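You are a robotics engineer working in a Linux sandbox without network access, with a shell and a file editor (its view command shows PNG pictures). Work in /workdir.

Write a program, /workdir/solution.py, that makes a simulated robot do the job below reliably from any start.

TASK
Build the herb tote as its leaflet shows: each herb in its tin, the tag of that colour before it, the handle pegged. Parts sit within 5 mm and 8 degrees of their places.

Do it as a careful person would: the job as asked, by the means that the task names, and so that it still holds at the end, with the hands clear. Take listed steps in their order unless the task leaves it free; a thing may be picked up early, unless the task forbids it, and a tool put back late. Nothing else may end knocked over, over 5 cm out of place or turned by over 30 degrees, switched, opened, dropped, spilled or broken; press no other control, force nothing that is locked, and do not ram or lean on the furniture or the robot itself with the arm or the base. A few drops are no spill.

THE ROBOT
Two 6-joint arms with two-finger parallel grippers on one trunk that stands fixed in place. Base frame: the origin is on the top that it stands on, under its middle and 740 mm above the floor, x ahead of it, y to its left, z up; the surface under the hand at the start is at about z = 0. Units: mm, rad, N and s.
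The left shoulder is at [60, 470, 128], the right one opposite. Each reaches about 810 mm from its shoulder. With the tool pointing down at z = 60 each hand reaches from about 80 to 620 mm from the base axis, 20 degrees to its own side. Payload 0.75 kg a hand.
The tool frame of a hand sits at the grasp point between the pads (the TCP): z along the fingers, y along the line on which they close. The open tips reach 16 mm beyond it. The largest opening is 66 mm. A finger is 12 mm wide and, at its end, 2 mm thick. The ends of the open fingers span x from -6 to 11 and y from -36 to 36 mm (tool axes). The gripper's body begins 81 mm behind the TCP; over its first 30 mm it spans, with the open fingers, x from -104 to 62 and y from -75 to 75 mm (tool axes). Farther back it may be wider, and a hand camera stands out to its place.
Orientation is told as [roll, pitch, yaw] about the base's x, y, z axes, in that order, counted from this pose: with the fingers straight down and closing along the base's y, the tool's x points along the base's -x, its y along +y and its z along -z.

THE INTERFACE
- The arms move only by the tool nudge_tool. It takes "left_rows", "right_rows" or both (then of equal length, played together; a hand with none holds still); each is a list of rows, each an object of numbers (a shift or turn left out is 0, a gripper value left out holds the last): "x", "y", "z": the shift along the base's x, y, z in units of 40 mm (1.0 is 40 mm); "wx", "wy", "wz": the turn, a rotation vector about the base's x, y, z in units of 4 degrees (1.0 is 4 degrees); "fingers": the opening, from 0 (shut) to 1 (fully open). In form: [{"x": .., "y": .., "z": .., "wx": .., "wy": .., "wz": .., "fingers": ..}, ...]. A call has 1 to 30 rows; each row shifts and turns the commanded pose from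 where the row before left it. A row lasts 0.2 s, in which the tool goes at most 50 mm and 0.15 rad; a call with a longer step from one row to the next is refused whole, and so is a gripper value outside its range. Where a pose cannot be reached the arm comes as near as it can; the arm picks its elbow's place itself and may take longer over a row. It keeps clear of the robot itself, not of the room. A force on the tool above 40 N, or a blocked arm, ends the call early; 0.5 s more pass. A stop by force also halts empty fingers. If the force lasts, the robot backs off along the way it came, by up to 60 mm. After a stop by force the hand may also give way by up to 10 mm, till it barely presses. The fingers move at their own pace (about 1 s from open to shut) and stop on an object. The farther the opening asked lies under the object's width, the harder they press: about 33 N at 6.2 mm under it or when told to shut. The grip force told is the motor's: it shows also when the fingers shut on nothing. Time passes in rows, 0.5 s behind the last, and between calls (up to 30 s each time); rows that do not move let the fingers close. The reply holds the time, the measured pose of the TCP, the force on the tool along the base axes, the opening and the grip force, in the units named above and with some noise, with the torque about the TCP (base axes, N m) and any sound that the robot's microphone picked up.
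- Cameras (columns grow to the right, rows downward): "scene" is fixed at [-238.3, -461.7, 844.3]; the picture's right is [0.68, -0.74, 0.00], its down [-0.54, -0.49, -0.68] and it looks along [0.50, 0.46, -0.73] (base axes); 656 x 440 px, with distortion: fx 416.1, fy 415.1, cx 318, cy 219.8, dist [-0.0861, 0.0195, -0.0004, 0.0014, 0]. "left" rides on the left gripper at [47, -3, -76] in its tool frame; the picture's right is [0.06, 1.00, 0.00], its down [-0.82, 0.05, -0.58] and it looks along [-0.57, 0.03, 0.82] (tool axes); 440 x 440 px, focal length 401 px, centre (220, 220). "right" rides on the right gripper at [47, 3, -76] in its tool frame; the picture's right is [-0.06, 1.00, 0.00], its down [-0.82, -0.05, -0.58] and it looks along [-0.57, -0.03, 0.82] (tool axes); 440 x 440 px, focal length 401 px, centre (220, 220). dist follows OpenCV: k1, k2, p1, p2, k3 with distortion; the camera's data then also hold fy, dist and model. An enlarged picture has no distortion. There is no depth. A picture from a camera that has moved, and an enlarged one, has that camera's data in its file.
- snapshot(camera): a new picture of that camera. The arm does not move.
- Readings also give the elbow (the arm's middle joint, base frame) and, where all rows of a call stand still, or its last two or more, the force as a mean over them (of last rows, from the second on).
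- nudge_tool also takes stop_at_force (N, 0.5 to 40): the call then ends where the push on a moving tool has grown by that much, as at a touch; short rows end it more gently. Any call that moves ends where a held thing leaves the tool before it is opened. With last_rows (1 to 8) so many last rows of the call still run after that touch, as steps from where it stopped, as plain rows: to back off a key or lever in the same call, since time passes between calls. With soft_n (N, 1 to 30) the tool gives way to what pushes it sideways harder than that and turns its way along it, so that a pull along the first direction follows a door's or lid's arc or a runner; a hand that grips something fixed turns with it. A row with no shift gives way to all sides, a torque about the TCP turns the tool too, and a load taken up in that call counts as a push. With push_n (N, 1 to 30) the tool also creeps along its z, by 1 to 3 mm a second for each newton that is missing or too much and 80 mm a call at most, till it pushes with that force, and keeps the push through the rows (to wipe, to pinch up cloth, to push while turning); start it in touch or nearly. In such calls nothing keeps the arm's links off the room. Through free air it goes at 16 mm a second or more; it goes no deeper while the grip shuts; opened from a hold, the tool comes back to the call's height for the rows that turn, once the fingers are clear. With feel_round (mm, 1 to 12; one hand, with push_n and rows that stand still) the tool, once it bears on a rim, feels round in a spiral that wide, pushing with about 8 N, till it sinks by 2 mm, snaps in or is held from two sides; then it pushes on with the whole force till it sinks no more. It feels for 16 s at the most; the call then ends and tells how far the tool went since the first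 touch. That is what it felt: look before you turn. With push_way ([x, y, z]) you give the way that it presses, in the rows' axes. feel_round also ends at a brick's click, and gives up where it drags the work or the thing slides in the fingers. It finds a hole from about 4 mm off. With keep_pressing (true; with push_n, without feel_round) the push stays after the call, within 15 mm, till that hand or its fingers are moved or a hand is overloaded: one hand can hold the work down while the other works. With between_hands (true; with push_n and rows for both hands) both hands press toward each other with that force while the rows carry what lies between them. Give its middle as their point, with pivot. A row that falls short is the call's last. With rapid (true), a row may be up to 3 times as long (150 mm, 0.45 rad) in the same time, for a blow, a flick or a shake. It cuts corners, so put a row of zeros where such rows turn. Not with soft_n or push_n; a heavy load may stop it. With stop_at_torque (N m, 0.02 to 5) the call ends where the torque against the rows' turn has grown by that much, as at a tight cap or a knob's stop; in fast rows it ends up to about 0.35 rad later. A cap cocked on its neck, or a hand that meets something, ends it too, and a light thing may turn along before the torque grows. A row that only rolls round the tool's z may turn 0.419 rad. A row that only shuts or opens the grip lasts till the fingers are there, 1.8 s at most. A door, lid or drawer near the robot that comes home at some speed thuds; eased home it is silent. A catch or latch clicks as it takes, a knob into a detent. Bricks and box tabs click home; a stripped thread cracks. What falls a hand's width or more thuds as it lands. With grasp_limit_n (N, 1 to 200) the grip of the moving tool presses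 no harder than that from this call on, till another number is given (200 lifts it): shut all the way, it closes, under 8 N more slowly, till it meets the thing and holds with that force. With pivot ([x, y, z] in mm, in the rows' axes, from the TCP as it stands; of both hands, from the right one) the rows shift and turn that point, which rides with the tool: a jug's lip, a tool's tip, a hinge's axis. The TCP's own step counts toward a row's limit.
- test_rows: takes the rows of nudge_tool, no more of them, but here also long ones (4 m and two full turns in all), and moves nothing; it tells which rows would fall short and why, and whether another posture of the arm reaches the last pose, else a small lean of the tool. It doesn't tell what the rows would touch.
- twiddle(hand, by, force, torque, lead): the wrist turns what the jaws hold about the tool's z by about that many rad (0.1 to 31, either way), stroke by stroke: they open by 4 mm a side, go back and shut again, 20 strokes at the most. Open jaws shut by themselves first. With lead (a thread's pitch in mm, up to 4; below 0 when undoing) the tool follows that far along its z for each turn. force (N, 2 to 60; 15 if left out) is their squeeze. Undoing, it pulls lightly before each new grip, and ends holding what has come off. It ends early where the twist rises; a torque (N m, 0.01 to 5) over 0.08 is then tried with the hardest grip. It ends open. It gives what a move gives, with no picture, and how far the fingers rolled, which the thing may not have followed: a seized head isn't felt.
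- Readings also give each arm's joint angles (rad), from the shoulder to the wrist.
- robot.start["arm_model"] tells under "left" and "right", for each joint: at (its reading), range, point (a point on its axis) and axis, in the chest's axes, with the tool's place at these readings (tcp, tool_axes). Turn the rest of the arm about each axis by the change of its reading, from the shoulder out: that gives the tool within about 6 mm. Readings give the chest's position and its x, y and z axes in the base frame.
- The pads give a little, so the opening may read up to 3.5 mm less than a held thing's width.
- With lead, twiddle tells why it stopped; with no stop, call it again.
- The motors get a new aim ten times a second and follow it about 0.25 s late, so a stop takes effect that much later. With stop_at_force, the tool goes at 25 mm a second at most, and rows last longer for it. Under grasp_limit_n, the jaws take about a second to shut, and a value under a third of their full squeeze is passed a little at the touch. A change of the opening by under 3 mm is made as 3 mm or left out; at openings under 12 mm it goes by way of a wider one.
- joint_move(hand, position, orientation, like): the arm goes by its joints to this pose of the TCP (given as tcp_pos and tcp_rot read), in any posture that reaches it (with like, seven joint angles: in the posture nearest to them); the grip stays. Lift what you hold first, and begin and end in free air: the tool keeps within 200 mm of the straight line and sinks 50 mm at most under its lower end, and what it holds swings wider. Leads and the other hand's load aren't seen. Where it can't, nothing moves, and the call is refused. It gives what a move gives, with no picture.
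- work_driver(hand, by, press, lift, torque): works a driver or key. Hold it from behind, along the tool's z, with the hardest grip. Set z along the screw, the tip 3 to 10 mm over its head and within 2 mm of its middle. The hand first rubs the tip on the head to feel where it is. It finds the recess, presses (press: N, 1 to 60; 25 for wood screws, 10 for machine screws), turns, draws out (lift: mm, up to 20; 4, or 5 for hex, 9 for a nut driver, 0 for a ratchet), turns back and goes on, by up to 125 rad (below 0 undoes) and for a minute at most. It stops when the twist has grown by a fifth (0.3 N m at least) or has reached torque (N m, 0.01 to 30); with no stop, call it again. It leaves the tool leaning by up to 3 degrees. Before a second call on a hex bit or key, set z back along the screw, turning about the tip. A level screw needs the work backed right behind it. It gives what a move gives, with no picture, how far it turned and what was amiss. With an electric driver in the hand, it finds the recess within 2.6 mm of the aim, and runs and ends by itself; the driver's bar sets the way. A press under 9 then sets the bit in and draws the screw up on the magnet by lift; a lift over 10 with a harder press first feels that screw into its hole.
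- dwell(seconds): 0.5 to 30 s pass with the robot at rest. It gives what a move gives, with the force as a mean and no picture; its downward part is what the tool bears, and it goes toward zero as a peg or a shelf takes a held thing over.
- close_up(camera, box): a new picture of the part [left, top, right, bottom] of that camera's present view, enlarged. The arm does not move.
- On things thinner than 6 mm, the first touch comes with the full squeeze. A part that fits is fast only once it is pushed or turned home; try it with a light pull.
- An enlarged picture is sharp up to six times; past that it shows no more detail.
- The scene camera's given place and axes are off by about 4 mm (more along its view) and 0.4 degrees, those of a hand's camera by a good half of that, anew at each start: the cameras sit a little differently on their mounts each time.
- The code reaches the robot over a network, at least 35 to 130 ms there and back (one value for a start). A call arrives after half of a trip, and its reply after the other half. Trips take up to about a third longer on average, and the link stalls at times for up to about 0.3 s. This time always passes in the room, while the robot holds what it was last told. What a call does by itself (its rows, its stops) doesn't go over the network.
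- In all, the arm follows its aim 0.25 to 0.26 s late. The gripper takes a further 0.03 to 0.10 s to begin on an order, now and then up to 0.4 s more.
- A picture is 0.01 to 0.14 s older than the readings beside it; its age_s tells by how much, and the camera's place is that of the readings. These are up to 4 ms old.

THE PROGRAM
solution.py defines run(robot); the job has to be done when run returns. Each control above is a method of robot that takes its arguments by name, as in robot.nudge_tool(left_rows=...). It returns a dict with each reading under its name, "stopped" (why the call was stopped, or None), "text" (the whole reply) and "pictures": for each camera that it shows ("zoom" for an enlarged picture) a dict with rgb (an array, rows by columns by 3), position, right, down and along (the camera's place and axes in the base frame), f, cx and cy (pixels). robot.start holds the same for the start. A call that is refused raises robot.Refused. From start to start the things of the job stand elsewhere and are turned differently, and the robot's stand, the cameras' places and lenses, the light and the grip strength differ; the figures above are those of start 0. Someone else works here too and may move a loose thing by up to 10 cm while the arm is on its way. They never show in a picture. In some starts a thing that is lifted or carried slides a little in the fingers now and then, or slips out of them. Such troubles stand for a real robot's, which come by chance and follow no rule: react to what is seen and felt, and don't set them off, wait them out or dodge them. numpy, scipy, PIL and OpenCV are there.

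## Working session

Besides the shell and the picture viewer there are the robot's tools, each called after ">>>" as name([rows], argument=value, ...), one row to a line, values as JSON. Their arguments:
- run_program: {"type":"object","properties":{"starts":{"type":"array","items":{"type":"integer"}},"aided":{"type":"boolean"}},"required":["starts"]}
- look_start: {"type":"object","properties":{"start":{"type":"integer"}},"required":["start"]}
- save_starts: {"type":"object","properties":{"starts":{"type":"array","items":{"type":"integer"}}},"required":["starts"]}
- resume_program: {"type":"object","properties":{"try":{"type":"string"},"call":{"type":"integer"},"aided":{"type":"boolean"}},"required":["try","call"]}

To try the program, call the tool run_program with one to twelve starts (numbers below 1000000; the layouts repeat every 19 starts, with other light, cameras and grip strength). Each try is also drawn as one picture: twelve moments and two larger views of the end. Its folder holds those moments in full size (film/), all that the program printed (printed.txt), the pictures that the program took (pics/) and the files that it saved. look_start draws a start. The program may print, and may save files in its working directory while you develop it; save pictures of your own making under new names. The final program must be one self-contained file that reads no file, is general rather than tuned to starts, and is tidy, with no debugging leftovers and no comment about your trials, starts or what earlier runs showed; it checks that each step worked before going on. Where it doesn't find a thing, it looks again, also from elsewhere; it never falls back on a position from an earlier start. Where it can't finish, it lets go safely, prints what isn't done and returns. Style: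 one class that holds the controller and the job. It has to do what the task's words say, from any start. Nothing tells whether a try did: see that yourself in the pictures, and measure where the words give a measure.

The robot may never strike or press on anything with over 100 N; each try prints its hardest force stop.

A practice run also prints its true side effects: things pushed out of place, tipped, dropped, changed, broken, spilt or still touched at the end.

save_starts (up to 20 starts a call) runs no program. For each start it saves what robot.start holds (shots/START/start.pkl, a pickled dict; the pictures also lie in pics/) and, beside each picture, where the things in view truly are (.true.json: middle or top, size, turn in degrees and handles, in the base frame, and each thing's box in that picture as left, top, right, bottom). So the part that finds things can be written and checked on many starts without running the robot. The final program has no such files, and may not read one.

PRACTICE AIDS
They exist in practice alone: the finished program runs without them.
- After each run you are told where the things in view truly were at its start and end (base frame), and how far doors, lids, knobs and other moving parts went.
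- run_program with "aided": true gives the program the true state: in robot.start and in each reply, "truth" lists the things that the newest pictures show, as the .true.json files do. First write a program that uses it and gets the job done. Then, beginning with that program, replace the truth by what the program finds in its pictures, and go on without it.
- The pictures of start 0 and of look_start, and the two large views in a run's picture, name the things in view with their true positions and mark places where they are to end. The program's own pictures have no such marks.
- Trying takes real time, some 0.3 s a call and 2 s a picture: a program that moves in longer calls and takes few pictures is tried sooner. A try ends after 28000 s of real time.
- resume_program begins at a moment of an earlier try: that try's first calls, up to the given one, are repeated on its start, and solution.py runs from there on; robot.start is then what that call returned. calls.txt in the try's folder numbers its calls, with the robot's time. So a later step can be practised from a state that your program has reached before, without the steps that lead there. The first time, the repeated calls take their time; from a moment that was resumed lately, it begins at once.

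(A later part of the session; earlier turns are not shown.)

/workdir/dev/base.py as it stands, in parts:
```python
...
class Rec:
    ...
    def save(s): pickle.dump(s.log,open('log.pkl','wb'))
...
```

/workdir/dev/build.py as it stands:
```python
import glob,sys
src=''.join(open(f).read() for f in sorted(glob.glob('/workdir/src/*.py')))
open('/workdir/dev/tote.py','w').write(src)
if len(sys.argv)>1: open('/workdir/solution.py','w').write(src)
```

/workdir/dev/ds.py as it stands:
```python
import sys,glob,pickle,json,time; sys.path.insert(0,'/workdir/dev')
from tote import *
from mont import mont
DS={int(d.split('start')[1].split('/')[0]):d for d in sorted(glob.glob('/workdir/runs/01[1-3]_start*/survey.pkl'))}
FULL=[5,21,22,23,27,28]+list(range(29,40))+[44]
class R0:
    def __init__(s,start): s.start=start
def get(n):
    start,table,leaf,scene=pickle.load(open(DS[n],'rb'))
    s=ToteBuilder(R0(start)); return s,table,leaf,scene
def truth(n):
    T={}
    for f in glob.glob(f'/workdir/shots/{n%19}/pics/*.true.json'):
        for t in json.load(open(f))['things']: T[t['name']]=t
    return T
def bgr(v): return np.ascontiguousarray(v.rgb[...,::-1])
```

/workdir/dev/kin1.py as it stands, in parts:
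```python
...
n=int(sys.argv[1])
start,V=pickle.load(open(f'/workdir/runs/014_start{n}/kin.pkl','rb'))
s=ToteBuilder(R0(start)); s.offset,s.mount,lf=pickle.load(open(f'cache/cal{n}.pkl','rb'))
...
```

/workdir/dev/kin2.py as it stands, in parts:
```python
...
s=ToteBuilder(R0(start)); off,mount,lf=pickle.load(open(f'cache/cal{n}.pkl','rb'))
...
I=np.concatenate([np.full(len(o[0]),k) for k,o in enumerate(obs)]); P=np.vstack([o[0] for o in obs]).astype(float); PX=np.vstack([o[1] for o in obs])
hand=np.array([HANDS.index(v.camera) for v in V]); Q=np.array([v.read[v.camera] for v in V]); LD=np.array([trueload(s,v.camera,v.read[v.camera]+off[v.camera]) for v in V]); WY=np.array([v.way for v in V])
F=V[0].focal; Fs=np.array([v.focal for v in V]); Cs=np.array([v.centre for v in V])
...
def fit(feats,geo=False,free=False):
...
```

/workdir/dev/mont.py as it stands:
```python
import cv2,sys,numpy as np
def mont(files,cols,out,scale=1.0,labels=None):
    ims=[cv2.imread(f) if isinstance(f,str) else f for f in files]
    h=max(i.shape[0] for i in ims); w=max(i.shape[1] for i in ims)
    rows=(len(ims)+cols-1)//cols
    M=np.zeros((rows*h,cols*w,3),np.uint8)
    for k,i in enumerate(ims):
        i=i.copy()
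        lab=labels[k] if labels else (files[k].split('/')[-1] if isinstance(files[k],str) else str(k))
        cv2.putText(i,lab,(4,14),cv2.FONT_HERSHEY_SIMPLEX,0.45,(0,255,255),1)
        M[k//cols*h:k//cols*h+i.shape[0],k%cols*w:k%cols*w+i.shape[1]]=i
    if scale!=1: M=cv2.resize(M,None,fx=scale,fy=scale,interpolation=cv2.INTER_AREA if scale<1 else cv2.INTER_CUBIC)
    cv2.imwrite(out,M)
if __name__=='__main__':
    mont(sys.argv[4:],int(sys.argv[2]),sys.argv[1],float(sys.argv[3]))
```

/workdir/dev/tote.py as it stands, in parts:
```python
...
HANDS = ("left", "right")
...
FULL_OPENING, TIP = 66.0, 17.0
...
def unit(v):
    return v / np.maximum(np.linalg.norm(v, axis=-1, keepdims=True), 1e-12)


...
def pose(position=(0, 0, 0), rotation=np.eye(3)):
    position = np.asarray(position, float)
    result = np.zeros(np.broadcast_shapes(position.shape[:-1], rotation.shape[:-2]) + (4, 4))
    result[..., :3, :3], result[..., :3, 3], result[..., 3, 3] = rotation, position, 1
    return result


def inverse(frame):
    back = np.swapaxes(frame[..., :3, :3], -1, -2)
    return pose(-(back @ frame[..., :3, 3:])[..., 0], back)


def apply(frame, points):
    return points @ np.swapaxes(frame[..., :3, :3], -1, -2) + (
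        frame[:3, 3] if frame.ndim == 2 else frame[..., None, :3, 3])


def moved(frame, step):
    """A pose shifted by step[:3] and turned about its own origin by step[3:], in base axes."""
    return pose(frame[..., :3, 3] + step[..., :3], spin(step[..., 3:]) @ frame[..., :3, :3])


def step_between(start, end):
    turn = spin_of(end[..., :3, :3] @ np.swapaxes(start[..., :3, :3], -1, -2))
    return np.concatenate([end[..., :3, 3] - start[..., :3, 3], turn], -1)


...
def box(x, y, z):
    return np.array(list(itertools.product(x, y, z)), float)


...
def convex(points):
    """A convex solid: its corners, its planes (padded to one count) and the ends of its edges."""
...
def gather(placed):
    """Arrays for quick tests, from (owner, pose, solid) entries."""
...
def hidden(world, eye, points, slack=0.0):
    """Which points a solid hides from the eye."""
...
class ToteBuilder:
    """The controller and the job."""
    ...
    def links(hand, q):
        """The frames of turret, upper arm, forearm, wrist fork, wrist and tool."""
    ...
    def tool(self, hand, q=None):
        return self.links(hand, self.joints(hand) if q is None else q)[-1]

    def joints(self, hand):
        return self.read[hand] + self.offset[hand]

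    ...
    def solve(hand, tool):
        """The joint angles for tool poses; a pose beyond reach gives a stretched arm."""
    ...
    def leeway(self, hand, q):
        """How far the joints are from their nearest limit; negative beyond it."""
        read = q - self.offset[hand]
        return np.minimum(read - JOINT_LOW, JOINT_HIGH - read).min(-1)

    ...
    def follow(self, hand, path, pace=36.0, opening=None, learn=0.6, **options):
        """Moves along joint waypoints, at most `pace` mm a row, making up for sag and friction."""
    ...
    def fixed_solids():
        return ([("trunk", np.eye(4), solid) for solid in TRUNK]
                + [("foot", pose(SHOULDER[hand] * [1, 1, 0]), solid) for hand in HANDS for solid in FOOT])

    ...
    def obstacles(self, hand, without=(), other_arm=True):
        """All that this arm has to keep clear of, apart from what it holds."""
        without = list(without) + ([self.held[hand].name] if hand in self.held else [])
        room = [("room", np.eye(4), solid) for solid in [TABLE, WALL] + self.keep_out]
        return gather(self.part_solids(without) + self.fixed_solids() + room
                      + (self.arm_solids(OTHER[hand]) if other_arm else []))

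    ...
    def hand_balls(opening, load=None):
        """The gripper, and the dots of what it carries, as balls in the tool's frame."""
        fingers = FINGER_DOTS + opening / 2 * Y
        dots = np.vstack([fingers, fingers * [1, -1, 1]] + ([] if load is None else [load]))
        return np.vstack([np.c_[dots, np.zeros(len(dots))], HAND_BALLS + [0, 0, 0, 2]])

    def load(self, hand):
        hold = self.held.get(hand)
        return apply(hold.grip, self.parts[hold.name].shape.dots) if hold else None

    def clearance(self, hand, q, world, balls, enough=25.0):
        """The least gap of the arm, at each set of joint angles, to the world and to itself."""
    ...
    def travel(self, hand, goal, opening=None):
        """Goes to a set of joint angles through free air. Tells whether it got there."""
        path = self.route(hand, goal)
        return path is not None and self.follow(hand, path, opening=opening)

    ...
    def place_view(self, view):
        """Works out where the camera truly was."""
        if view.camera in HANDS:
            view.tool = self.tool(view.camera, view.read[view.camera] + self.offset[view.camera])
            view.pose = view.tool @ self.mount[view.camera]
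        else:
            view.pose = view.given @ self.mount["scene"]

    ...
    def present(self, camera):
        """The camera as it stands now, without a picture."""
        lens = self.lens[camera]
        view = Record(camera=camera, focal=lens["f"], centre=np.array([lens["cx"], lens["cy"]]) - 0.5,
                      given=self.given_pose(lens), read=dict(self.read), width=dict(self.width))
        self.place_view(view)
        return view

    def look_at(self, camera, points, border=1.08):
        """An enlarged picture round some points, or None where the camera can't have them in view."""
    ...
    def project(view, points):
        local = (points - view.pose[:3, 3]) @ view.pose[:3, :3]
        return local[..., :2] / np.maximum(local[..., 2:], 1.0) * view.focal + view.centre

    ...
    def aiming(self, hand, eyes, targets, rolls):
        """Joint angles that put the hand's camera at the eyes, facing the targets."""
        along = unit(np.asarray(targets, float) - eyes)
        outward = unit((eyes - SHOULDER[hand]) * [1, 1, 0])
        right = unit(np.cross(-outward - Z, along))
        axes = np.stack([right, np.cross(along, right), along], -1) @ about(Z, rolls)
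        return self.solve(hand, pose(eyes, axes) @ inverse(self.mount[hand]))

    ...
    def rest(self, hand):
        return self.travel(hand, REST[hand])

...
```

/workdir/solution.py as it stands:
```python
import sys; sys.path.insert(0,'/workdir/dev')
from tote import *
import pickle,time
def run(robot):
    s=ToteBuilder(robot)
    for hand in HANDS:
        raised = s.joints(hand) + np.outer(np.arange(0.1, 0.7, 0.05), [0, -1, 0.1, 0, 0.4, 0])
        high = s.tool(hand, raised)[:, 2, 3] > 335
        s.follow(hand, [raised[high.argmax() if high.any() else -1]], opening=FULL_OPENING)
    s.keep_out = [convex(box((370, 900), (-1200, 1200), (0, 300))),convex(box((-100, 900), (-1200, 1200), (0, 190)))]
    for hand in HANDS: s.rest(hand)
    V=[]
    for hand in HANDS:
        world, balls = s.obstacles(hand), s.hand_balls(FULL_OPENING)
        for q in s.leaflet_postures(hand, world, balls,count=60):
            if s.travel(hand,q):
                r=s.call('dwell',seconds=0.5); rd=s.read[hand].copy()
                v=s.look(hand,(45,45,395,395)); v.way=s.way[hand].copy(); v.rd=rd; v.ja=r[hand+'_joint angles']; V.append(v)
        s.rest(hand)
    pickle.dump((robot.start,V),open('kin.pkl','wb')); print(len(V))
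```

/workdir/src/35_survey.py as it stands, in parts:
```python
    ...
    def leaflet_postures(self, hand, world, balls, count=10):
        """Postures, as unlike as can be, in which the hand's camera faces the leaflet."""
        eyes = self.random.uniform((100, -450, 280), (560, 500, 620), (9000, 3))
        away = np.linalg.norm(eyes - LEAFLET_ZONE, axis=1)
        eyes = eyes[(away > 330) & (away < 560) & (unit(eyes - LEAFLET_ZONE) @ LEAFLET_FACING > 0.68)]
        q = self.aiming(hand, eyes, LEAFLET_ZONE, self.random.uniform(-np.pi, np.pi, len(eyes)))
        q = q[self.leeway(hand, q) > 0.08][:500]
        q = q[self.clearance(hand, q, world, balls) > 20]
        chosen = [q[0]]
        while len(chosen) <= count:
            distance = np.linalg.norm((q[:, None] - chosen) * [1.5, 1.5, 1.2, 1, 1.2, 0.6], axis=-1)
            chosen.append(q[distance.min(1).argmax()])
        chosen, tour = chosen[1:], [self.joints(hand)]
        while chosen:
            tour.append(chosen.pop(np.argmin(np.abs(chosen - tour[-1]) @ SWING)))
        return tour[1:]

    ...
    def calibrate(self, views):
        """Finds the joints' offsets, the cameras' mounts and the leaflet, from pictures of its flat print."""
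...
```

```bash
cd /workdir/dev; sed -i 's/014_start/015_start/' kin1.py; sed -i 's/Q=np.array(\[v.read\[v.camera\] for v in V\])/import os; SRC=os.environ.get("SRC","rd"); Q=np.array([v.read[v.camera] if SRC=="given" else v.rd if SRC=="rd" else np.array(v.ja)[[0,1,3,4,5,6]]*([-1,1,1,-1,1,-1] if v.camera=="left" else 1) for v in V])/' kin2.py
export OMP_NUM_THREADS=1; (python3 kin1.py 27 > /tmp/o0 2>&1 & python3 kin1.py 37 > /tmp/o1 2>&1; wait)
python3 - <<'EOF'
import sys; sys.path.insert(0,'/workdir/dev')
from ds import *
np.set_printoptions(precision=2,suppress=True,linewidth=220)
for n in (27,37):
    start,V,obs,L=pickle.load(open(f'/tmp/kin{n}.pkl','rb')); s=ToteBuilder(R0(start))
    for h in HANDS:
        W=[v for v in V if v.camera==h]
        ja=np.array([np.array(v.ja)[[0,1,3,4,5,6]]*([-1,1,1,-1,1,-1] if h=='left' else 1) for v in W]); rd=np.array([v.rd for v in W]); gv=np.array([v.read[h] for v in W])
        print(n,h,'tool-vs-joints',step_between(s.tool(h,ja),s.tool(h,rd)).std(0)*[1,1,1,1e3,1e3,1e3],'given-vs-joints',step_between(s.tool(h,ja),s.tool(h,gv)).std(0)*[1,1,1,1e3,1e3,1e3])
EOF
for S in given rd ja; do echo $S; (SRC=$S python3 kin2.py 27 "['','flex']" > /tmp/o0 2>&1 & SRC=$S python3 kin2.py 37 "['','flex']" > /tmp/o1 2>&1; wait); cat /tmp/o0 /tmp/o1; done
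```

```text
27 left tool-vs-joints [0.24 0.26 0.38 1.1  0.98 1.22] given-vs-joints [0.31 0.32 0.44 1.48 1.67 1.54]
27 right tool-vs-joints [0.31 0.22 0.45 1.07 1.32 1.27] given-vs-joints [0.42 0.46 0.57 1.61 1.74 1.66]
37 left tool-vs-joints [0.26 0.26 0.4  1.24 1.2  1.17] given-vs-joints [0.27 0.39 0.42 2.08 2.39 2.26]
37 right tool-vs-joints [0.31 0.25 0.44 1.33 1.04 1.26] given-vs-joints [0.61 0.62 0.67 1.57 1.57 1.42]
given
27 [] False 0.325 0.861
27 ['flex'] False 0.321 0.819
37 [] False 1.036 0.295
37 ['flex'] False 0.982 0.294
rd
27 [] False 0.368 0.94
27 ['flex'] False 0.359 0.895
37 [] False 1.239 0.36
37 ['flex'] False 1.182 0.368
ja
27 [] False 0.658 1.081
27 ['flex'] False 0.635 1.011
37 [] False 1.304 0.612
37 ['flex'] False 1.247 0.604
```

```bash
cd /workdir/dev; cat > kin7.py <<'EOF'
from ds import *
np.set_printoptions(precision=2,suppress=True,linewidth=220)
for n in (27,37):
    start,V,obs,L=pickle.load(open(f'/tmp/kin{n}.pkl','rb')); s=ToteBuilder(R0(start)); off,mount,lf=pickle.load(open(f'cache/cal{n}.pkl','rb'))
    for h in HANDS:
        W=[v for v in V if v.camera==h]; rd=np.array([v.rd for v in W]); T=s.tool(h,rd); G=np.array([v.given for v in W])
        M=inverse(T)@G; d=step_between(M[:1],M)*[1,1,1,1e3,1e3,1e3]; d-=d.mean(0)
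        print(n,h,'std',d.std(0),'mean',M[:,:3,3].mean(0))
        Tt=s.tool(h,rd+off[h]); E=step_between(np.eye(4)[None],inverse(T)@Tt)   # true tool in read-tool frame
        print('   err in tool frame mean',E.mean(0)*[1,1,1,1e3,1e3,1e3],'std',E.std(0)*[1,1,1,1e3,1e3,1e3])
        R=T[:,:3,:3].reshape(-1,9); one=np.ones((len(W),1))
        EE=np.array([E[:,a]*E[:,b] for a in range(3,6) for b in range(a,6)]).T
        for nm,A in dict(R=np.c_[one,R],E=np.c_[one,E[:,3:]],E6=np.c_[one,E],EE=np.c_[one,E[:,3:],EE]).items():
            c=np.linalg.lstsq(A,d,rcond=None)[0]; print('   ',nm,(d-A@c).std(0)*np.sqrt(len(W)/(len(W)-A.shape[1])))
            if nm=='E' : print(c[1:])
EOF
python3 kin7.py
```

```text
27 left std [0.23 0.25 0.19 1.03 1.05 0.89] mean [ 46.75  -2.78 -75.12]
   err in tool frame mean [ 1.25 -1.2  -1.71  4.48  0.95 38.2 ] std [ 3.41  3.1   1.19 17.69 17.93 11.8 ]
    R [0.17 0.16 0.15 0.66 0.53 0.61]
    E [0.22 0.26 0.19 0.95 0.87 0.79]
[[ -3.84  -2.42   0.66   8.67  31.34   0.61]
 [ -0.23  -2.47  -0.23 -23.85   4.81 -22.07]
 [  0.26   0.6   -4.58  -6.95  10.88 -13.18]]
    E6 [0.19 0.19 0.16 0.77 0.67 0.71]
    EE [0.22 0.26 0.18 0.93 0.81 0.59]
27 right std [0.58 0.59 0.35 1.   0.95 0.71] mean [ 46.88   2.67 -75.72]
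   err in tool frame mean [ -1.91   5.64   1.02 -23.1    6.47   4.86] std [12.29 12.79  8.44 58.15 57.62 25.98]
    R [0.16 0.16 0.15 0.6  0.48 0.62]
    E [0.48 0.39 0.28 0.88 0.72 0.69]
[[-0.53 -7.3   0.72  4.05 10.01 -1.3 ]
 [ 5.74 -1.42  2.61 -8.79  1.51 -3.78]
 [-1.01 -1.91 -4.8  -1.6   4.1   2.84]]
    E6 [0.23 0.2  0.2  0.63 0.6  0.63]
    EE [0.45 0.36 0.26 0.86 0.69 0.67]
37 left std [0.34 0.43 0.25 2.01 2.07 1.36] mean [ 46.6   -2.78 -74.99]
   err in tool frame mean [ -1.75   0.53   3.49  -0.48   4.05 -10.05] std [ 9.57  8.69  1.75 47.62 51.98 14.64]
    R [0.17 0.15 0.16 0.74 0.52 0.58]
    E [0.31 0.41 0.26 1.44 1.26 0.94]
[[  0.87  -3.37   0.12 -29.54  -5.9  -10.44]
 [  2.86   0.04   1.08   3.66 -30.74  -5.18]
 [ -2.32  -2.46  -1.06  -5.12   7.43 -50.52]]
    E6 [0.23 0.23 0.18 0.98 0.81 0.8 ]
    EE [0.22 0.34 0.21 1.27 0.79 0.84]
37 right std [0.73 0.82 0.42 1.89 2.   1.09] mean [ 46.64   2.66 -75.55]
   err in tool frame mean [  1.77  -4.06  -1.24  15.5    0.6  -47.83] std [ 8.02  7.95  6.4  26.78 29.69 10.39]
    R [0.17 0.19 0.17 0.85 0.5  0.57]
    E [0.54 0.6  0.37 1.48 1.52 0.82]
[[  2.27  21.86   0.19 -31.93  42.07 -15.41]
 [-17.24   0.52  -5.75 -29.32 -24.21 -20.61]
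 [  0.78  -3.09  10.54  29.16   8.01  -4.13]]
    E6 [0.24 0.32 0.26 0.96 0.83 0.59]
    EE [0.53 0.62 0.37 1.5  1.46 0.77]
```

```bash
cd /workdir/dev; export OMP_NUM_THREADS=1; cat > kin8.py <<'EOF'
import sys,os; tag=sys.argv[2]; sys.argv=sys.argv[:2]
from kin2 import *
x,e=fit([]); out=[]
for k in np.flatnonzero(hand==0):
    T=inverse(s.tool('left',Q[k]+x[:6])@moved(s.given_mount['left'],x[12:18]))@moved(L,x[24:30]); p=P[I==k]; p=(p@np.array([[1+x[30],x[31]],[0,1+x[32]]]))/(1+p@x[33:35])[:,None]
    l=apply(T,np.c_[p,0*p[:,0]]); out.append(np.r_[Q[k],(l[:,:2]/l[:,2:]*Fs[k]+Cs[k]-PX[I==k]).mean(0)])
np.save(f'/tmp/r{tag}.npy',out)
EOF
SRC=given python3 kin8.py 37 b; sed -i 's/015_start/014_start/' kin1.py; python3 kin1.py 37 >/dev/null; SRC=given python3 kin8.py 37 a; python3 - <<'EOF'
import numpy as np
np.set_printoptions(precision=2,suppress=True,linewidth=220)
a=np.load('/tmp/ra.npy')[::2];b=np.load('/tmp/rb.npy'); d=np.abs(a[:,None,:6]-b[:,:6]).max(2); m=d.argmin(1); ok=d.min(1)<.03
print(ok.sum(),np.corrcoef(a[ok,6:].ravel(),b[m[ok],6:].ravel())[0,1],a[:,6:].std(),(a[ok,6:]-b[m[ok],6:]).std())
print(np.c_[b][np.argsort(-np.hypot(b[:,6],b[:,7]))[:10]])
EOF
```

```text
42 0.9581614781968892 1.1225338789070625 0.2902294120311144
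[[-0.67 -0.87  2.58  2.58  0.26  0.35  5.58  1.78]
 [-0.94 -0.95  2.38 -0.26  0.54 -1.46 -2.22 -4.68]
 [-0.03  0.35  0.51 -1.15  1.97 -1.35  1.27  3.09]
 [-1.44 -0.96  2.54  1.52  0.57  2.44  0.97  2.32]
 [-1.18 -0.66  2.35  0.42  0.53 -1.7   0.28 -1.86]
 [-1.51 -0.93  2.56  1.46  1.38  0.54 -1.83 -0.21]
 [-0.4   0.28  0.65 -0.69  1.51 -1.94 -0.41  1.6 ]
 [-0.09 -0.91  2.52 -1.46  1.01 -0.63 -0.77 -1.4 ]
 [-0.59 -0.57  1.97 -0.47  0.39 -2.43  0.82 -1.25]
 [-0.36  0.18  1.16 -0.79  1.05 -2.02 -1.27 -0.11]]
```

```bash
cd /workdir/dev; export OMP_NUM_THREADS=1; sed -i 's/014_start/015_start/' kin1.py; python3 kin1.py 37 >/dev/null; cat > kin9.py <<'EOF'
import sys; sys.argv=[sys.argv[0],sys.argv[1]]
from kin2 import *
def lin(H,q,dp,dr):
    fr=s.links(H,q); p=fr[5][:,:3,3]; st=np.zeros((len(q),6))
    for j,k in enumerate((2,1,1,2,1,2)):
        a=fr[j][:,:3,k]; st+=np.c_[dp[j]*np.cross(a,p-fr[j][:,:3,3]),dr[j]*a]
    return fr[5],st
def fit2(mode,split):
    m=[4,4,4,.004,.004,.004]
    sig=np.r_[[.03]*12,m,m,[20,20,20,.05,.05,.05],[.01]*3,[2e-5]*2,[.03 if split==1 else 1e-9]*12,([10,10,10,.05,.05,.05]*2 if split==2 else [1e-9]*12),([10,10,10,.05,.05,.05]*2 if split==3 else [1e-9]*12)]
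    def poses(x):
        T=np.zeros((len(V),4,4))
        for h,H in enumerate(HANDS):
            q=Q[hand==h]; d=x[6*h:6*h+6]; dp=d+x[35+6*h:41+6*h]; E=moved(np.eye(4),x[47+6*h:53+6*h]); Bs=moved(np.eye(4),x[59+6*h:65+6*h])
            if split>=2: q=s.solve(H,Bs@s.tool(H,q)@E)
            if mode=='exact': t=s.tool(H,q+d); t[:,:3,3]=s.tool(H,q+dp)[:,:3,3]
            elif mode=='fwd': t=moved(*lin(H,q,dp,d))
            elif mode=='back':
                Tr=s.tool(H,q); qq=q+d
                for _ in range(8):
                    t,st=lin(H,qq,dp,d); t=moved(Tr,st); qq=s.solve(H,t)
            T[hand==h]=inverse(Bs)@t@inverse(E)@moved(s.given_mount[H],x[12+6*h:18+6*h])
        return T
    def res(u):
        x=u*sig; T=inverse(poses(x))@moved(L,x[24:30])
        p=(P@np.array([[1+x[30],x[31]],[0,1+x[32]]]))/(1+P@x[33:35])[:,None]
        l=np.einsum('nij,nj->ni',T[I,:3,:2],p)+T[I,:3,3]
        return np.r_[(l[:,:2]/l[:,2:]*Fs[I,None]+Cs[I]-PX).ravel()/1.5,u]
    u=np.zeros(len(sig)); u[:12]=np.r_[off['left'],off['right']]/.03
    for it in range(6):
        r=res(u); J=np.stack([(res(u+1e-4*e)-r)/1e-4 for e in np.eye(len(u))],1)
        u-=np.linalg.solve(J.T@J,J.T@r)
    r=(res(u)[:-len(u)]*1.5).reshape(-1,2)
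    return u*sig,[np.sqrt(np.mean(r[hand[I]==h]**2)).round(3) for h in (0,1)]
for mode,split in (('exact',1),('fwd',1),('back',1),('exact',2),('exact',3)):
    x,e=fit2(mode,split); print(n,mode,split,*e,np.degrees(x[:12]),np.degrees(x[35:47]) if split==1 else x[47+12*(split-2):][:12]*([1,1,1,57.3,57.3,57.3]*2))
EOF
(SRC=given python3 kin9.py 27 > /tmp/o0 2>&1 & SRC=given python3 kin9.py 37 > /tmp/o1 2>&1; wait); cat /tmp/o0 /tmp/o1
```

```text
27 exact 1 0.313 0.834 [ 0.18 -0.19 -0.2  -1.65  0.74  2.74 -2.51 -0.39  0.02  4.53  2.82 -2.8 ] [ 0.14  0.12  0.1   0.03 -0.14  0.    0.04 -0.16  0.26  0.04  0.19  0.  ]
27 fwd 1 0.353 1.12 [ 0.25 -0.2  -0.2  -1.65  0.7   2.28 -2.46 -0.48 -0.01  4.54  2.79 -1.2 ] [ 0.12  0.11  0.12 -0.   -0.08  0.    0.05 -0.15  0.33  0.29  0.09  0.  ]
27 back 1 0.327 0.804 [ 0.11 -0.16 -0.19 -1.63  0.8   2.9  -2.39 -0.32  0.07  4.47  2.82  1.06] [ 0.15  0.12  0.08  0.07 -0.24  0.   -0.25 -0.15  0.24  0.17  0.2   0.  ]
27 exact 2 0.312 0.776 [ 0.26 -0.07 -0.19 -1.63  0.69  2.68 -2.44 -0.61  0.25  4.53  2.85 -2.79] [ 3.87 -1.11 -1.26 -0.2   1.54  0.    2.87 -2.64 -2.89  0.84  0.81  0.  ]
27 exact 3 0.269 0.554 [ 0.18 -0.08 -0.15 -1.65  0.71  2.7  -2.38 -0.58  0.44  4.5   2.84 -2.52] [-0.67  0.25  7.29 -0.14  1.72  0.47  1.46  5.04 17.45  2.64 -1.46  1.45]
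37 exact 1 1.024 0.293 [ 0.28  0.33  0.35  1.55  3.26 -1.01  1.79  0.21  0.07 -2.03 -1.51 -1.07] [ 0.15 -0.02 -0.01  0.   -0.13  0.   -0.06  0.06 -0.08 -0.04 -0.03  0.  ]
37 fwd 1 0.962 0.354 [ 0.3   0.37  0.35  1.55  3.25 -1.71  1.81  0.21  0.06 -2.01 -1.51 -1.52] [ 0.12 -0.   -0.03  0.16 -0.05  0.   -0.06  0.07 -0.08  0.02 -0.04  0.  ]
37 back 1 0.919 0.315 [ 0.13  0.32  0.33  1.58  3.3   0.56  1.74  0.23  0.07 -2.05 -1.52 -0.93] [ 0.53 -0.02 -0.01 -0.32 -0.31  0.   -0.03  0.05 -0.1  -0.11 -0.02  0.  ]
37 exact 2 0.707 0.273 [ 0.34  0.32  0.39  1.61  3.26 -0.87  1.79  0.26  0.02 -2.07 -1.53 -0.9 ] [-0.9  -3.53  5.36 -0.05  0.73  0.   -1.01 -0.47  2.16 -0.13 -0.29  0.  ]
37 exact 3 0.457 0.254 [ 0.34  0.23  0.42  1.62  3.2  -0.87  1.76  0.31  0.02 -2.07 -1.52 -0.93] [ 3.91  6.72 -8.67  0.98 -1.67 -1.95  0.11 -1.85 -8.8  -0.87 -0.07 -0.09]
```

```bash
cd /workdir
sed -i 's/q = q\[self.leeway(hand, q) > 0.08\]\[:500\]/q = q[(self.leeway(hand, q) > 0.08) \& (q[:, 4] > 0.6) \& (q[:, 2] < 2.35)][:500]/' src/35_survey.py; python3 dev/build.py
cat >> dev/ds.py <<'EOF'
def cal(n):
    s,table,leaf,scene=get(n); s.offset,s.mount,s.leaflet=pickle.load(open(f'/workdir/dev/cache/cal{n}.pkl','rb'))
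    for v in table+leaf+scene: s.place_view(v)
    return s,table,leaf,scene
np.set_printoptions(precision=2,suppress=True,linewidth=220)
EOF
cd dev; cat > ortho.py <<'EOF'
from ds import *
import warnings; warnings.simplefilter('ignore')
def paper(s,leaf):
    c=s.leaflet.corners; u,v=np.meshgrid(np.linspace(.1,.9,30),np.linspace(.1,.9,20)); Xw=(c[0]+u[...,None]*(c[2]-c[0])+v[...,None]*(c[1]-c[0])).reshape(-1,3); out={}
    for w in leaf:
        p=s.project(w,Xw).astype(int); ok=((p>0)&(p<w.rgb.shape[1::-1])).all(1); col=w.rgb[p[ok,1],p[ok,0]].astype(float); b=col.sum(1)
        out.setdefault(w.camera,[]).append(np.median(col[b>np.median(b)],0))
    return out
if __name__=='__main__':
  ims=[]
  for n in map(int,sys.argv[1:]):
    s,table,leaf,scene=cal(n); W=paper(s,leaf); print(n,{k:(np.mean(v,0).round().tolist(),np.std(v,0).round().tolist()[1]) for k,v in W.items()})
    U,V=np.meshgrid(np.arange(760,-620,-1.5),np.arange(730,-20,-1.5)); Xw=np.stack([V,U,0*U+16],-1); st=[]
    for v in table:
        uv=s.project(v,Xw).astype(np.float32); st.append(cv2.remap((v.rgb/np.mean(W[v.camera],0)*230).astype(np.float32),uv[...,0],uv[...,1],cv2.INTER_LINEAR,borderValue=(np.nan,)*3))
    ims.append(np.nan_to_num(np.nanmedian(st,0)).clip(0,255).astype(np.uint8)[...,::-1].copy())
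  mont(ims,2,'/workdir/view/a.png',1,sys.argv[1:])
EOF
python3 ortho.py 21 22 27 28 33 34
```

```text
21 {'left': ([240.0, 223.0, 203.0], 10.0), 'right': ([210.0, 186.0, 162.0], 6.0), 'scene': ([221.0, 203.0, 181.0], 0.0)}
22 {'left': ([187.0, 171.0, 153.0], 6.0), 'right': ([164.0, 147.0, 129.0], 7.0), 'scene': ([207.0, 193.0, 175.0], 0.0)}
27 {'left': ([240.0, 229.0, 213.0], 10.0), 'right': ([188.0, 185.0, 176.0], 8.0), 'scene': ([255.0, 255.0, 248.0], 0.0)}
28 {'left': ([228.0, 230.0, 218.0], 9.0), 'right': ([212.0, 208.0, 196.0], 8.0), 'scene': ([206.0, 194.0, 177.0], 0.0)}
33 {'left': ([239.0, 234.0, 230.0], 10.0), 'right': ([219.0, 221.0, 219.0], 8.0), 'scene': ([232.0, 238.0, 239.0], 0.0)}
34 {'left': ([184.0, 179.0, 167.0], 6.0), 'right': ([179.0, 176.0, 170.0], 10.0), 'scene': ([198.0, 184.0, 167.0], 0.0)}
```

View /workdir/view/a.png

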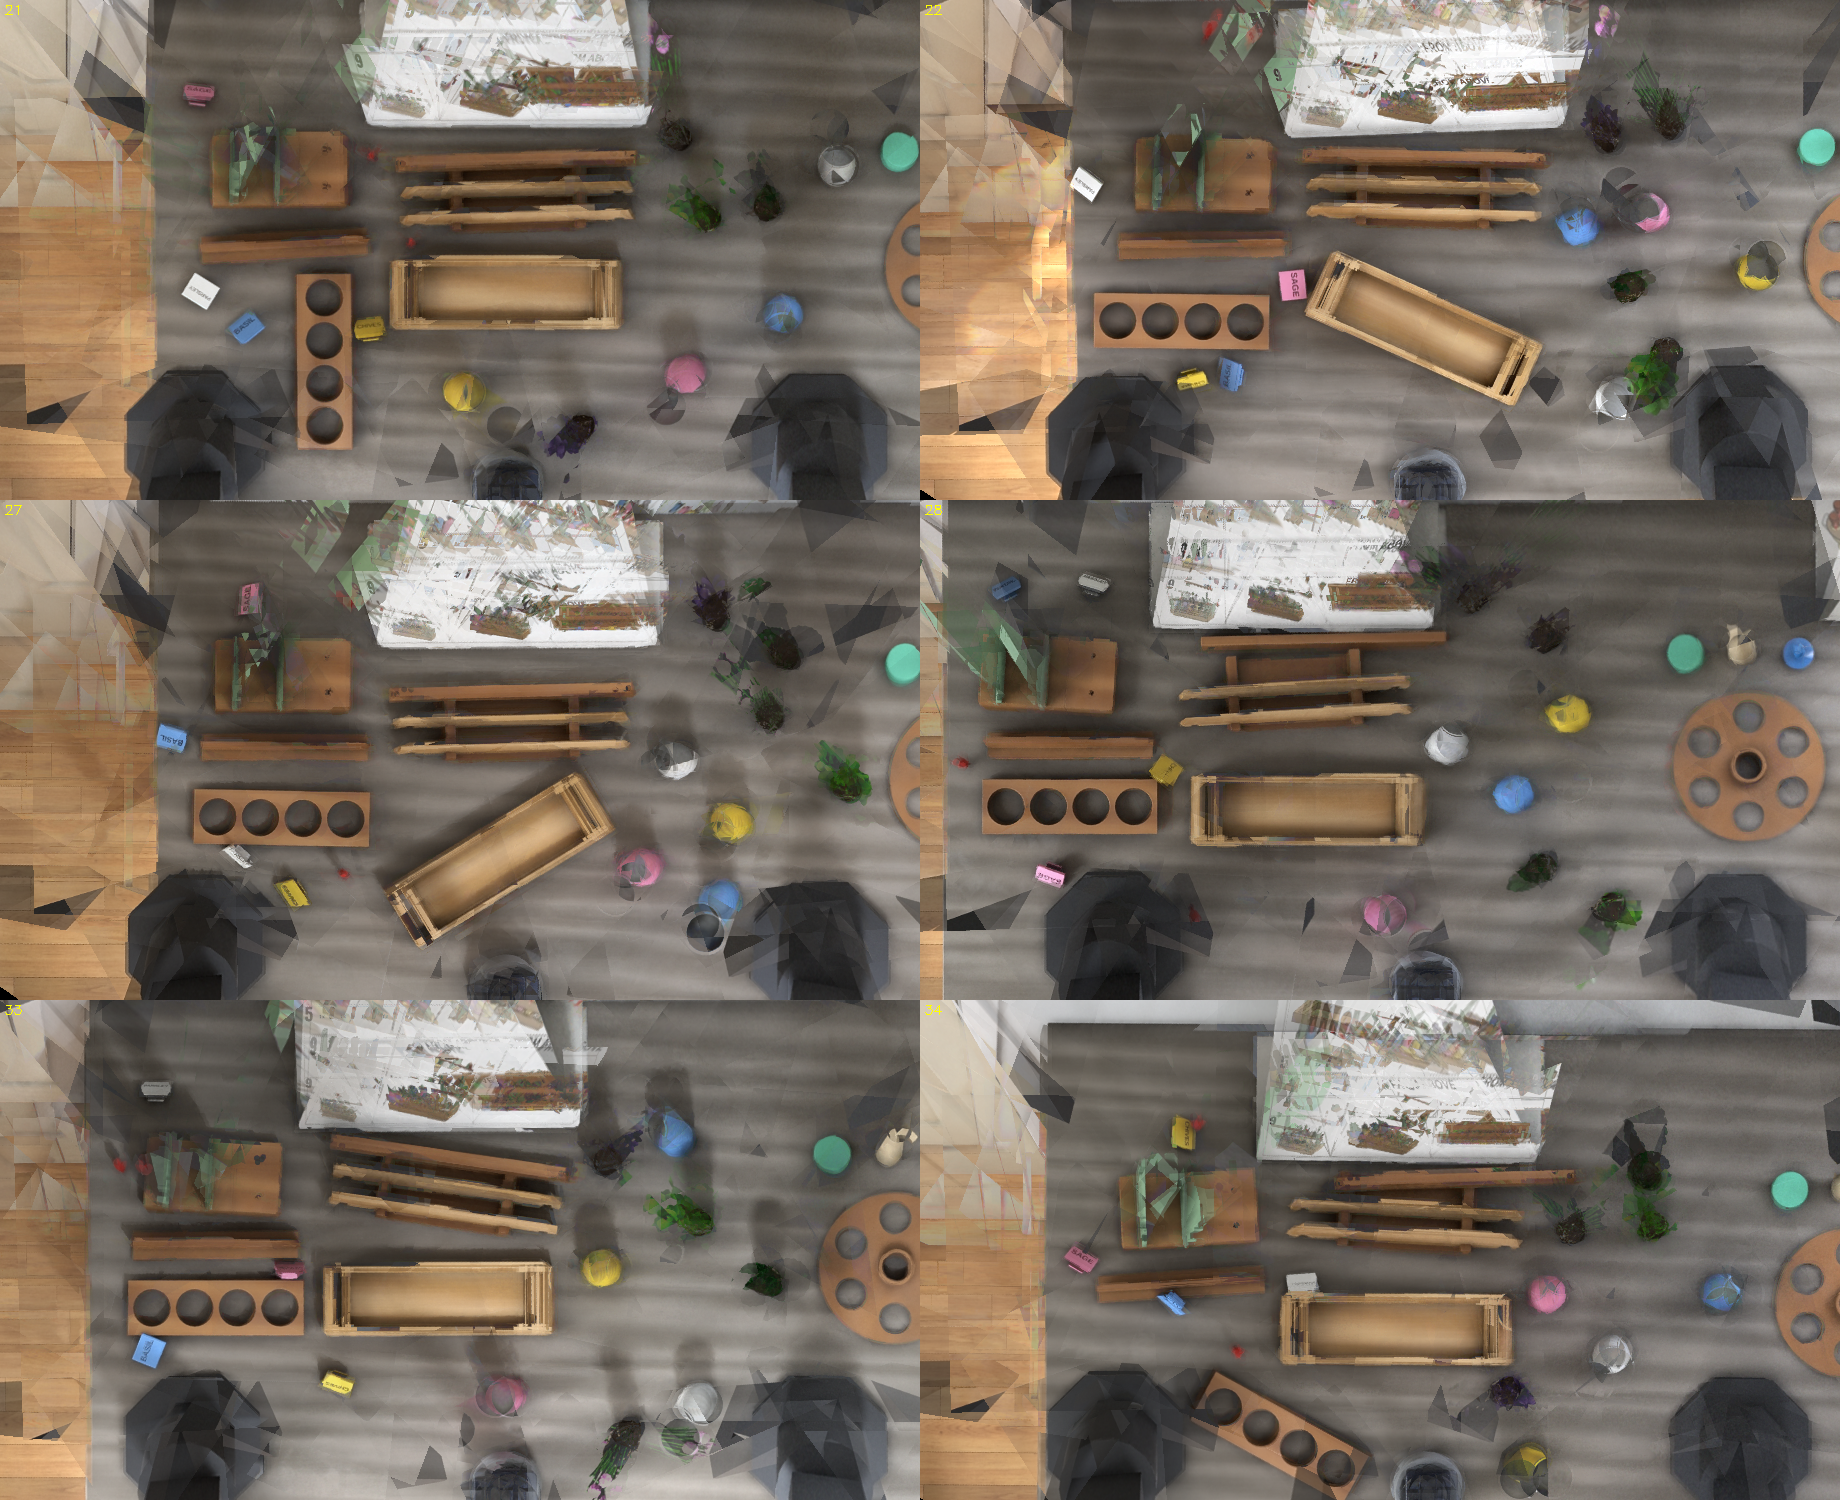

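```bash
cd /workdir; cat >> src/30_camera.py <<'EOF'

    def vantages(self, hand, target, near, far, count=2500):
        """Free postures in which the hand's camera faces a spot, and where the camera then is."""
        ways = unit(self.random.normal(size=(count, 3)))
        ways[:, 2] = np.abs(ways[:, 2])
        eyes = target + ways * self.random.uniform(near, far, (count, 1))
        q = self.aiming(hand, eyes, target, self.random.uniform(-np.pi, np.pi, count))
        good = np.flatnonzero((self.leeway(hand, q) > 0.06) & (q[:, 4] > 0.5))[:400]
        good = good[self.clearance(hand, q[good], self.obstacles(hand), self.hand_balls(FULL_OPENING)) > 20]
        return q[good], eyes[good]
EOF
python3 dev/build.py; cat > solution.py <<'EOF'
import sys; sys.path.insert(0,'/workdir/dev')
from tote import *
import pickle,time
def run(robot):
    s=ToteBuilder(robot)
    s.offset,s.mount,s.leaflet=pickle.load(open('/workdir/dev/cache/cal21.pkl','rb'))
    for hand in HANDS:
        raised = s.joints(hand) + np.outer(np.arange(0.1, 0.7, 0.05), [0, -1, 0.1, 0, 0.4, 0])
        high = s.tool(hand, raised)[:, 2, 3] > 335
        s.follow(hand, [raised[high.argmax() if high.any() else -1]], opening=FULL_OPENING)
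    B=lambda x,y,r,z:convex(box((x-r,x+r),(y-r,y+r),(0,z)))
    s.keep_out=[s.leaflet,convex(box((400,560),(320,440),(0,235))),convex(box((-100,900),(-1200,1200),(0,42))),convex(box((-100,900),(-1200,-520),(0,130))),convex(box((450,900),(-1200,-560),(0,290)))]+[B(x,y,35,155) for x,y in ((527,-252),(410,-295),(422,-388),(77,-95))]+[B(x,y,35,85) for x,y in ((142,62),(170,-268),(260,-413),(485,-497))]
    for hand in HANDS: s.rest(hand)
    out={}
    for name,hand,p,r,k in [('white','left',(293,460,8),34,5),('blue','left',(240,391,8),34,5),('yellow','left',(240,205,8),34,6),('pink','left',(589,461,8),34,3),('peg','left',(500,202,20),30,2),('stand','left',(478,340,15),120,4),('rail','left',(362,332,15),130,4),('rack','left',(445,-12,15),130,3),('tin','left',(142,62,60),45,3),
        ('rack2','right',(445,-12,15),130,3),('chive','right',(527,-252,75),85,3),('basil','right',(410,-295,65),75,3),('parsley','right',(422,-388,65),75,3),('sage','right',(77,-95,65),75,3)]:
        if name=='rack2': s.rest('left')
        p=np.array(p,float); q,eyes=s.vantages(hand,p,*((170,260) if r<100 else (280,380)),count=6000); d=unit(eyes-p); world=gather([('r',np.eye(4),c) for c in s.keep_out[:2]]+s.fixed_solids())
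        ok=np.array([not hidden(world,e,p[None])[0] for e in eyes]); q,d=q[ok],d[ok]
        ch=[d[:,2].argmin()]
        while len(ch)<k: ch.append((np.linalg.norm(d[:,None]-d[ch],axis=2).min(1)-0.5*d[:,2]).argmax())
        out[name]=[]
        for c in ch:
            if s.travel(hand,q[c]):
                v=s.present(hand); out[name].append(s.look_at(hand,p+r*np.vstack([v.pose[:3,:2].T,-v.pose[:3,:2].T])))
    pickle.dump(out,open('close.pkl','wb'))
EOF
```

```text
(no output)
```

>>> run_program(starts=[21])

```text
start 21: the program crashed; ended at 153 s after 48 calls; force stops 0; side effects: none; picture: runs/016_start21/film.png
truly, at the start (base frame, mm): pine tote floor middle [284.0, 0.0, 18.0], turned -90.0 degrees; four-hole tin holder middle [183.0, 273.0, 8.0], turned -180.0 degrees; green end board middle [469.0, 410.0, 115.0], turned -90.0 degrees; pine slat middle [397.0, -18.0, 22.0], turned -88.0 degrees; pink herb tag middle [583.0, 461.0, 9.0], turned -97.0 degrees; green end board middle [469.0, 345.0, 115.0], turned -90.0 degrees; pine slat middle [437.0, -17.0, 22.0], turned -88.0 degrees; chive plug middle [521.0, -257.0, 74.0], turned 26.0 degrees; basil plug middle [399.0, -301.0, 63.0], turned 112.0 degrees; blue herb tin middle [255.0, -416.0, 40.0], turned -52.0 degrees; tote handle middle [477.0, -15.0, 26.0], turned -88.0 degrees; blue herb tag middle [232.0, 388.0, 9.0], turned -51.0 degrees; red wooden peg middle [490.0, 203.0, 20.0], turned 35.0 degrees; purple sage plug middle [82.0, -110.0, 66.0], turned -125.0 degrees; red wooden peg middle [360.0, 142.0, 20.0], turned 36.0 degrees; yellow herb tin middle [137.0, 64.0, 40.0], turned 42.0 degrees
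truly, at the end (base frame, mm): pine tote floor middle [284.0, 0.0, 18.0], turned -90.0 degrees; four-hole tin holder middle [183.0, 273.0, 8.0], turned -180.0 degrees; green end board middle [469.0, 410.0, 115.0], turned -90.0 degrees; pine slat middle [397.0, -18.0, 22.0], turned -88.0 degrees; pink herb tag middle [583.0, 461.0, 9.0], turned -97.0 degrees; green end board middle [469.0, 345.0, 115.0], turned -90.0 degrees; pine slat middle [437.0, -17.0, 22.0], turned -88.0 degrees; chive plug middle [521.0, -257.0, 74.0], turned 26.0 degrees; basil plug middle [399.0, -301.0, 63.0], turned 112.0 degrees; blue herb tin middle [255.0, -416.0, 40.0], turned -52.0 degrees; tote handle middle [477.0, -15.0, 26.0], turned -88.0 degrees; blue herb tag middle [232.0, 388.0, 9.0], turned -51.0 degrees; red wooden peg middle [490.0, 203.0, 20.0], turned 35.0 degrees; purple sage plug middle [82.0, -110.0, 66.0], turned -125.0 degrees; red wooden peg middle [360.0, 142.0, 20.0], turned 36.0 degrees; yellow herb tin middle [137.0, 64.0, 40.0], turned 42.0 degrees
Traceback (most recent call last):
  File "solution.py", line 20, in run
    ch=[d[:,2].argmin()]
        ~~~~~~~~~~~~~^^
ValueError: attempt to get argmin of an empty sequence
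```

```bash
cd /workdir; sed -i 's/; q,d=q\[ok\],d\[ok\]/; ok=ok if ok.any() else ~ok; q,d=q[ok],d[ok]\n        if not len(q): continue/' solution.py
```

```text
(no output)
```

>>> run_program(starts=[21])

```text
start 21: the program ran to its end; ended at 432 s after 128 calls; force stops 0; side effects: none; picture: runs/017_start21/film.png
truly, at the start (base frame, mm): pine tote floor middle [284.0, 0.0, 18.0], turned -90.0 degrees; four-hole tin holder middle [183.0, 273.0, 8.0], turned -180.0 degrees; green end board middle [469.0, 410.0, 115.0], turned -90.0 degrees; pine slat middle [397.0, -18.0, 22.0], turned -88.0 degrees; pink herb tag middle [583.0, 461.0, 9.0], turned -97.0 degrees; green end board middle [469.0, 345.0, 115.0], turned -90.0 degrees; pine slat middle [437.0, -17.0, 22.0], turned -88.0 degrees; chive plug middle [521.0, -257.0, 74.0], turned 26.0 degrees; basil plug middle [399.0, -301.0, 63.0], turned 112.0 degrees; blue herb tin middle [255.0, -416.0, 40.0], turned -52.0 degrees; tote handle middle [477.0, -15.0, 26.0], turned -88.0 degrees; blue herb tag middle [232.0, 388.0, 9.0], turned -51.0 degrees; red wooden peg middle [490.0, 203.0, 20.0], turned 35.0 degrees; purple sage plug middle [82.0, -110.0, 66.0], turned -125.0 degrees; red wooden peg middle [360.0, 142.0, 20.0], turned 36.0 degrees; yellow herb tin middle [137.0, 64.0, 40.0], turned 42.0 degrees
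truly, at the end (base frame, mm): pine tote floor middle [284.0, 0.0, 18.0], turned -90.0 degrees; four-hole tin holder middle [183.0, 273.0, 8.0], turned -180.0 degrees; green end board middle [469.0, 410.0, 115.0], turned -90.0 degrees; pine slat middle [397.0, -18.0, 22.0], turned -88.0 degrees; pink herb tag middle [583.0, 461.0, 9.0], turned -97.0 degrees; green end board middle [469.0, 345.0, 115.0], turned -90.0 degrees; pine slat middle [437.0, -17.0, 22.0], turned -88.0 degrees; chive plug middle [521.0, -257.0, 74.0], turned 26.0 degrees; basil plug middle [399.0, -301.0, 63.0], turned 112.0 degrees; blue herb tin middle [255.0, -416.0, 40.0], turned -52.0 degrees; tote handle middle [477.0, -15.0, 26.0], turned -88.0 degrees; blue herb tag middle [232.0, 388.0, 9.0], turned -51.0 degrees; red wooden peg middle [490.0, 203.0, 20.0], turned 35.0 degrees; purple sage plug middle [82.0, -110.0, 66.0], turned -125.0 degrees; red wooden peg middle [360.0, 142.0, 20.0], turned 36.0 degrees; yellow herb tin middle [137.0, 64.0, 40.0], turned 42.0 degrees
```

```bash
cd /workdir/dev; python3 - <<'EOF'
from ds import *
o=pickle.load(open('/workdir/runs/017_start21/close.pkl','rb'))
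print({k:len(v) for k,v in o.items()})
mont([bgr(v) for k in ('white','blue','yellow','pink','peg') for v in o[k] if v],7,'/workdir/view/a.png',0.62)
EOF
```

```text
{'white': 3, 'blue': 3, 'yellow': 6, 'pink': 0, 'peg': 2, 'stand': 3, 'rail': 3, 'rack': 3, 'tin': 3, 'rack2': 3, 'chive': 3, 'basil': 2, 'parsley': 3, 'sage': 2}
```

View /workdir/view/a.png

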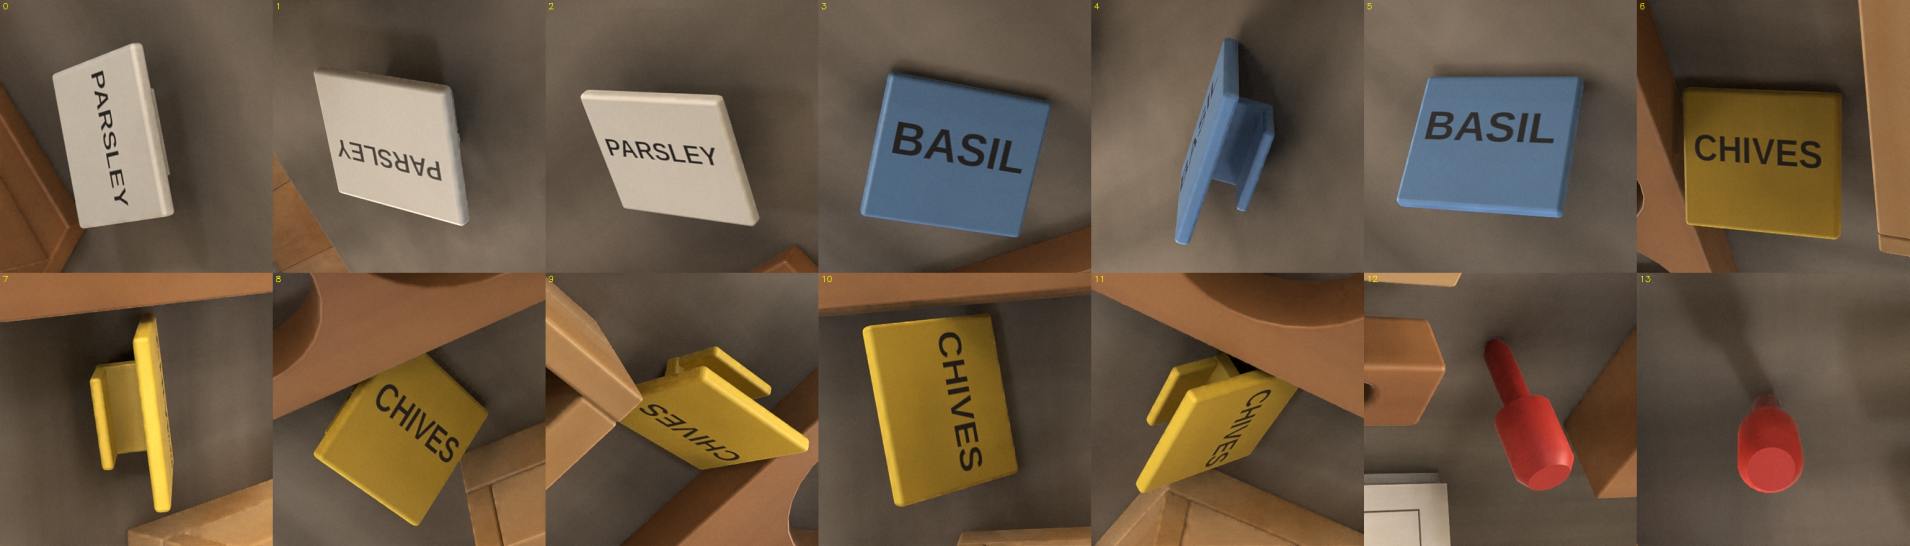

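```bash
cd /workdir/dev; python3 - <<'EOF'
from ds import *
o=pickle.load(open('/workdir/runs/017_start21/close.pkl','rb'))
mont([bgr(v) for k in ('stand','rail','rack','rack2') for v in o[k] if v],4,'/workdir/view/a.png',1)
mont([(255*(bgr(v)/255)**.7).astype(np.uint8) for k in ('tin','chive','basil','parsley','sage') for v in o[k] if v],5,'/workdir/view/b.png',0.8)
EOF
```

```text
(no output)
```

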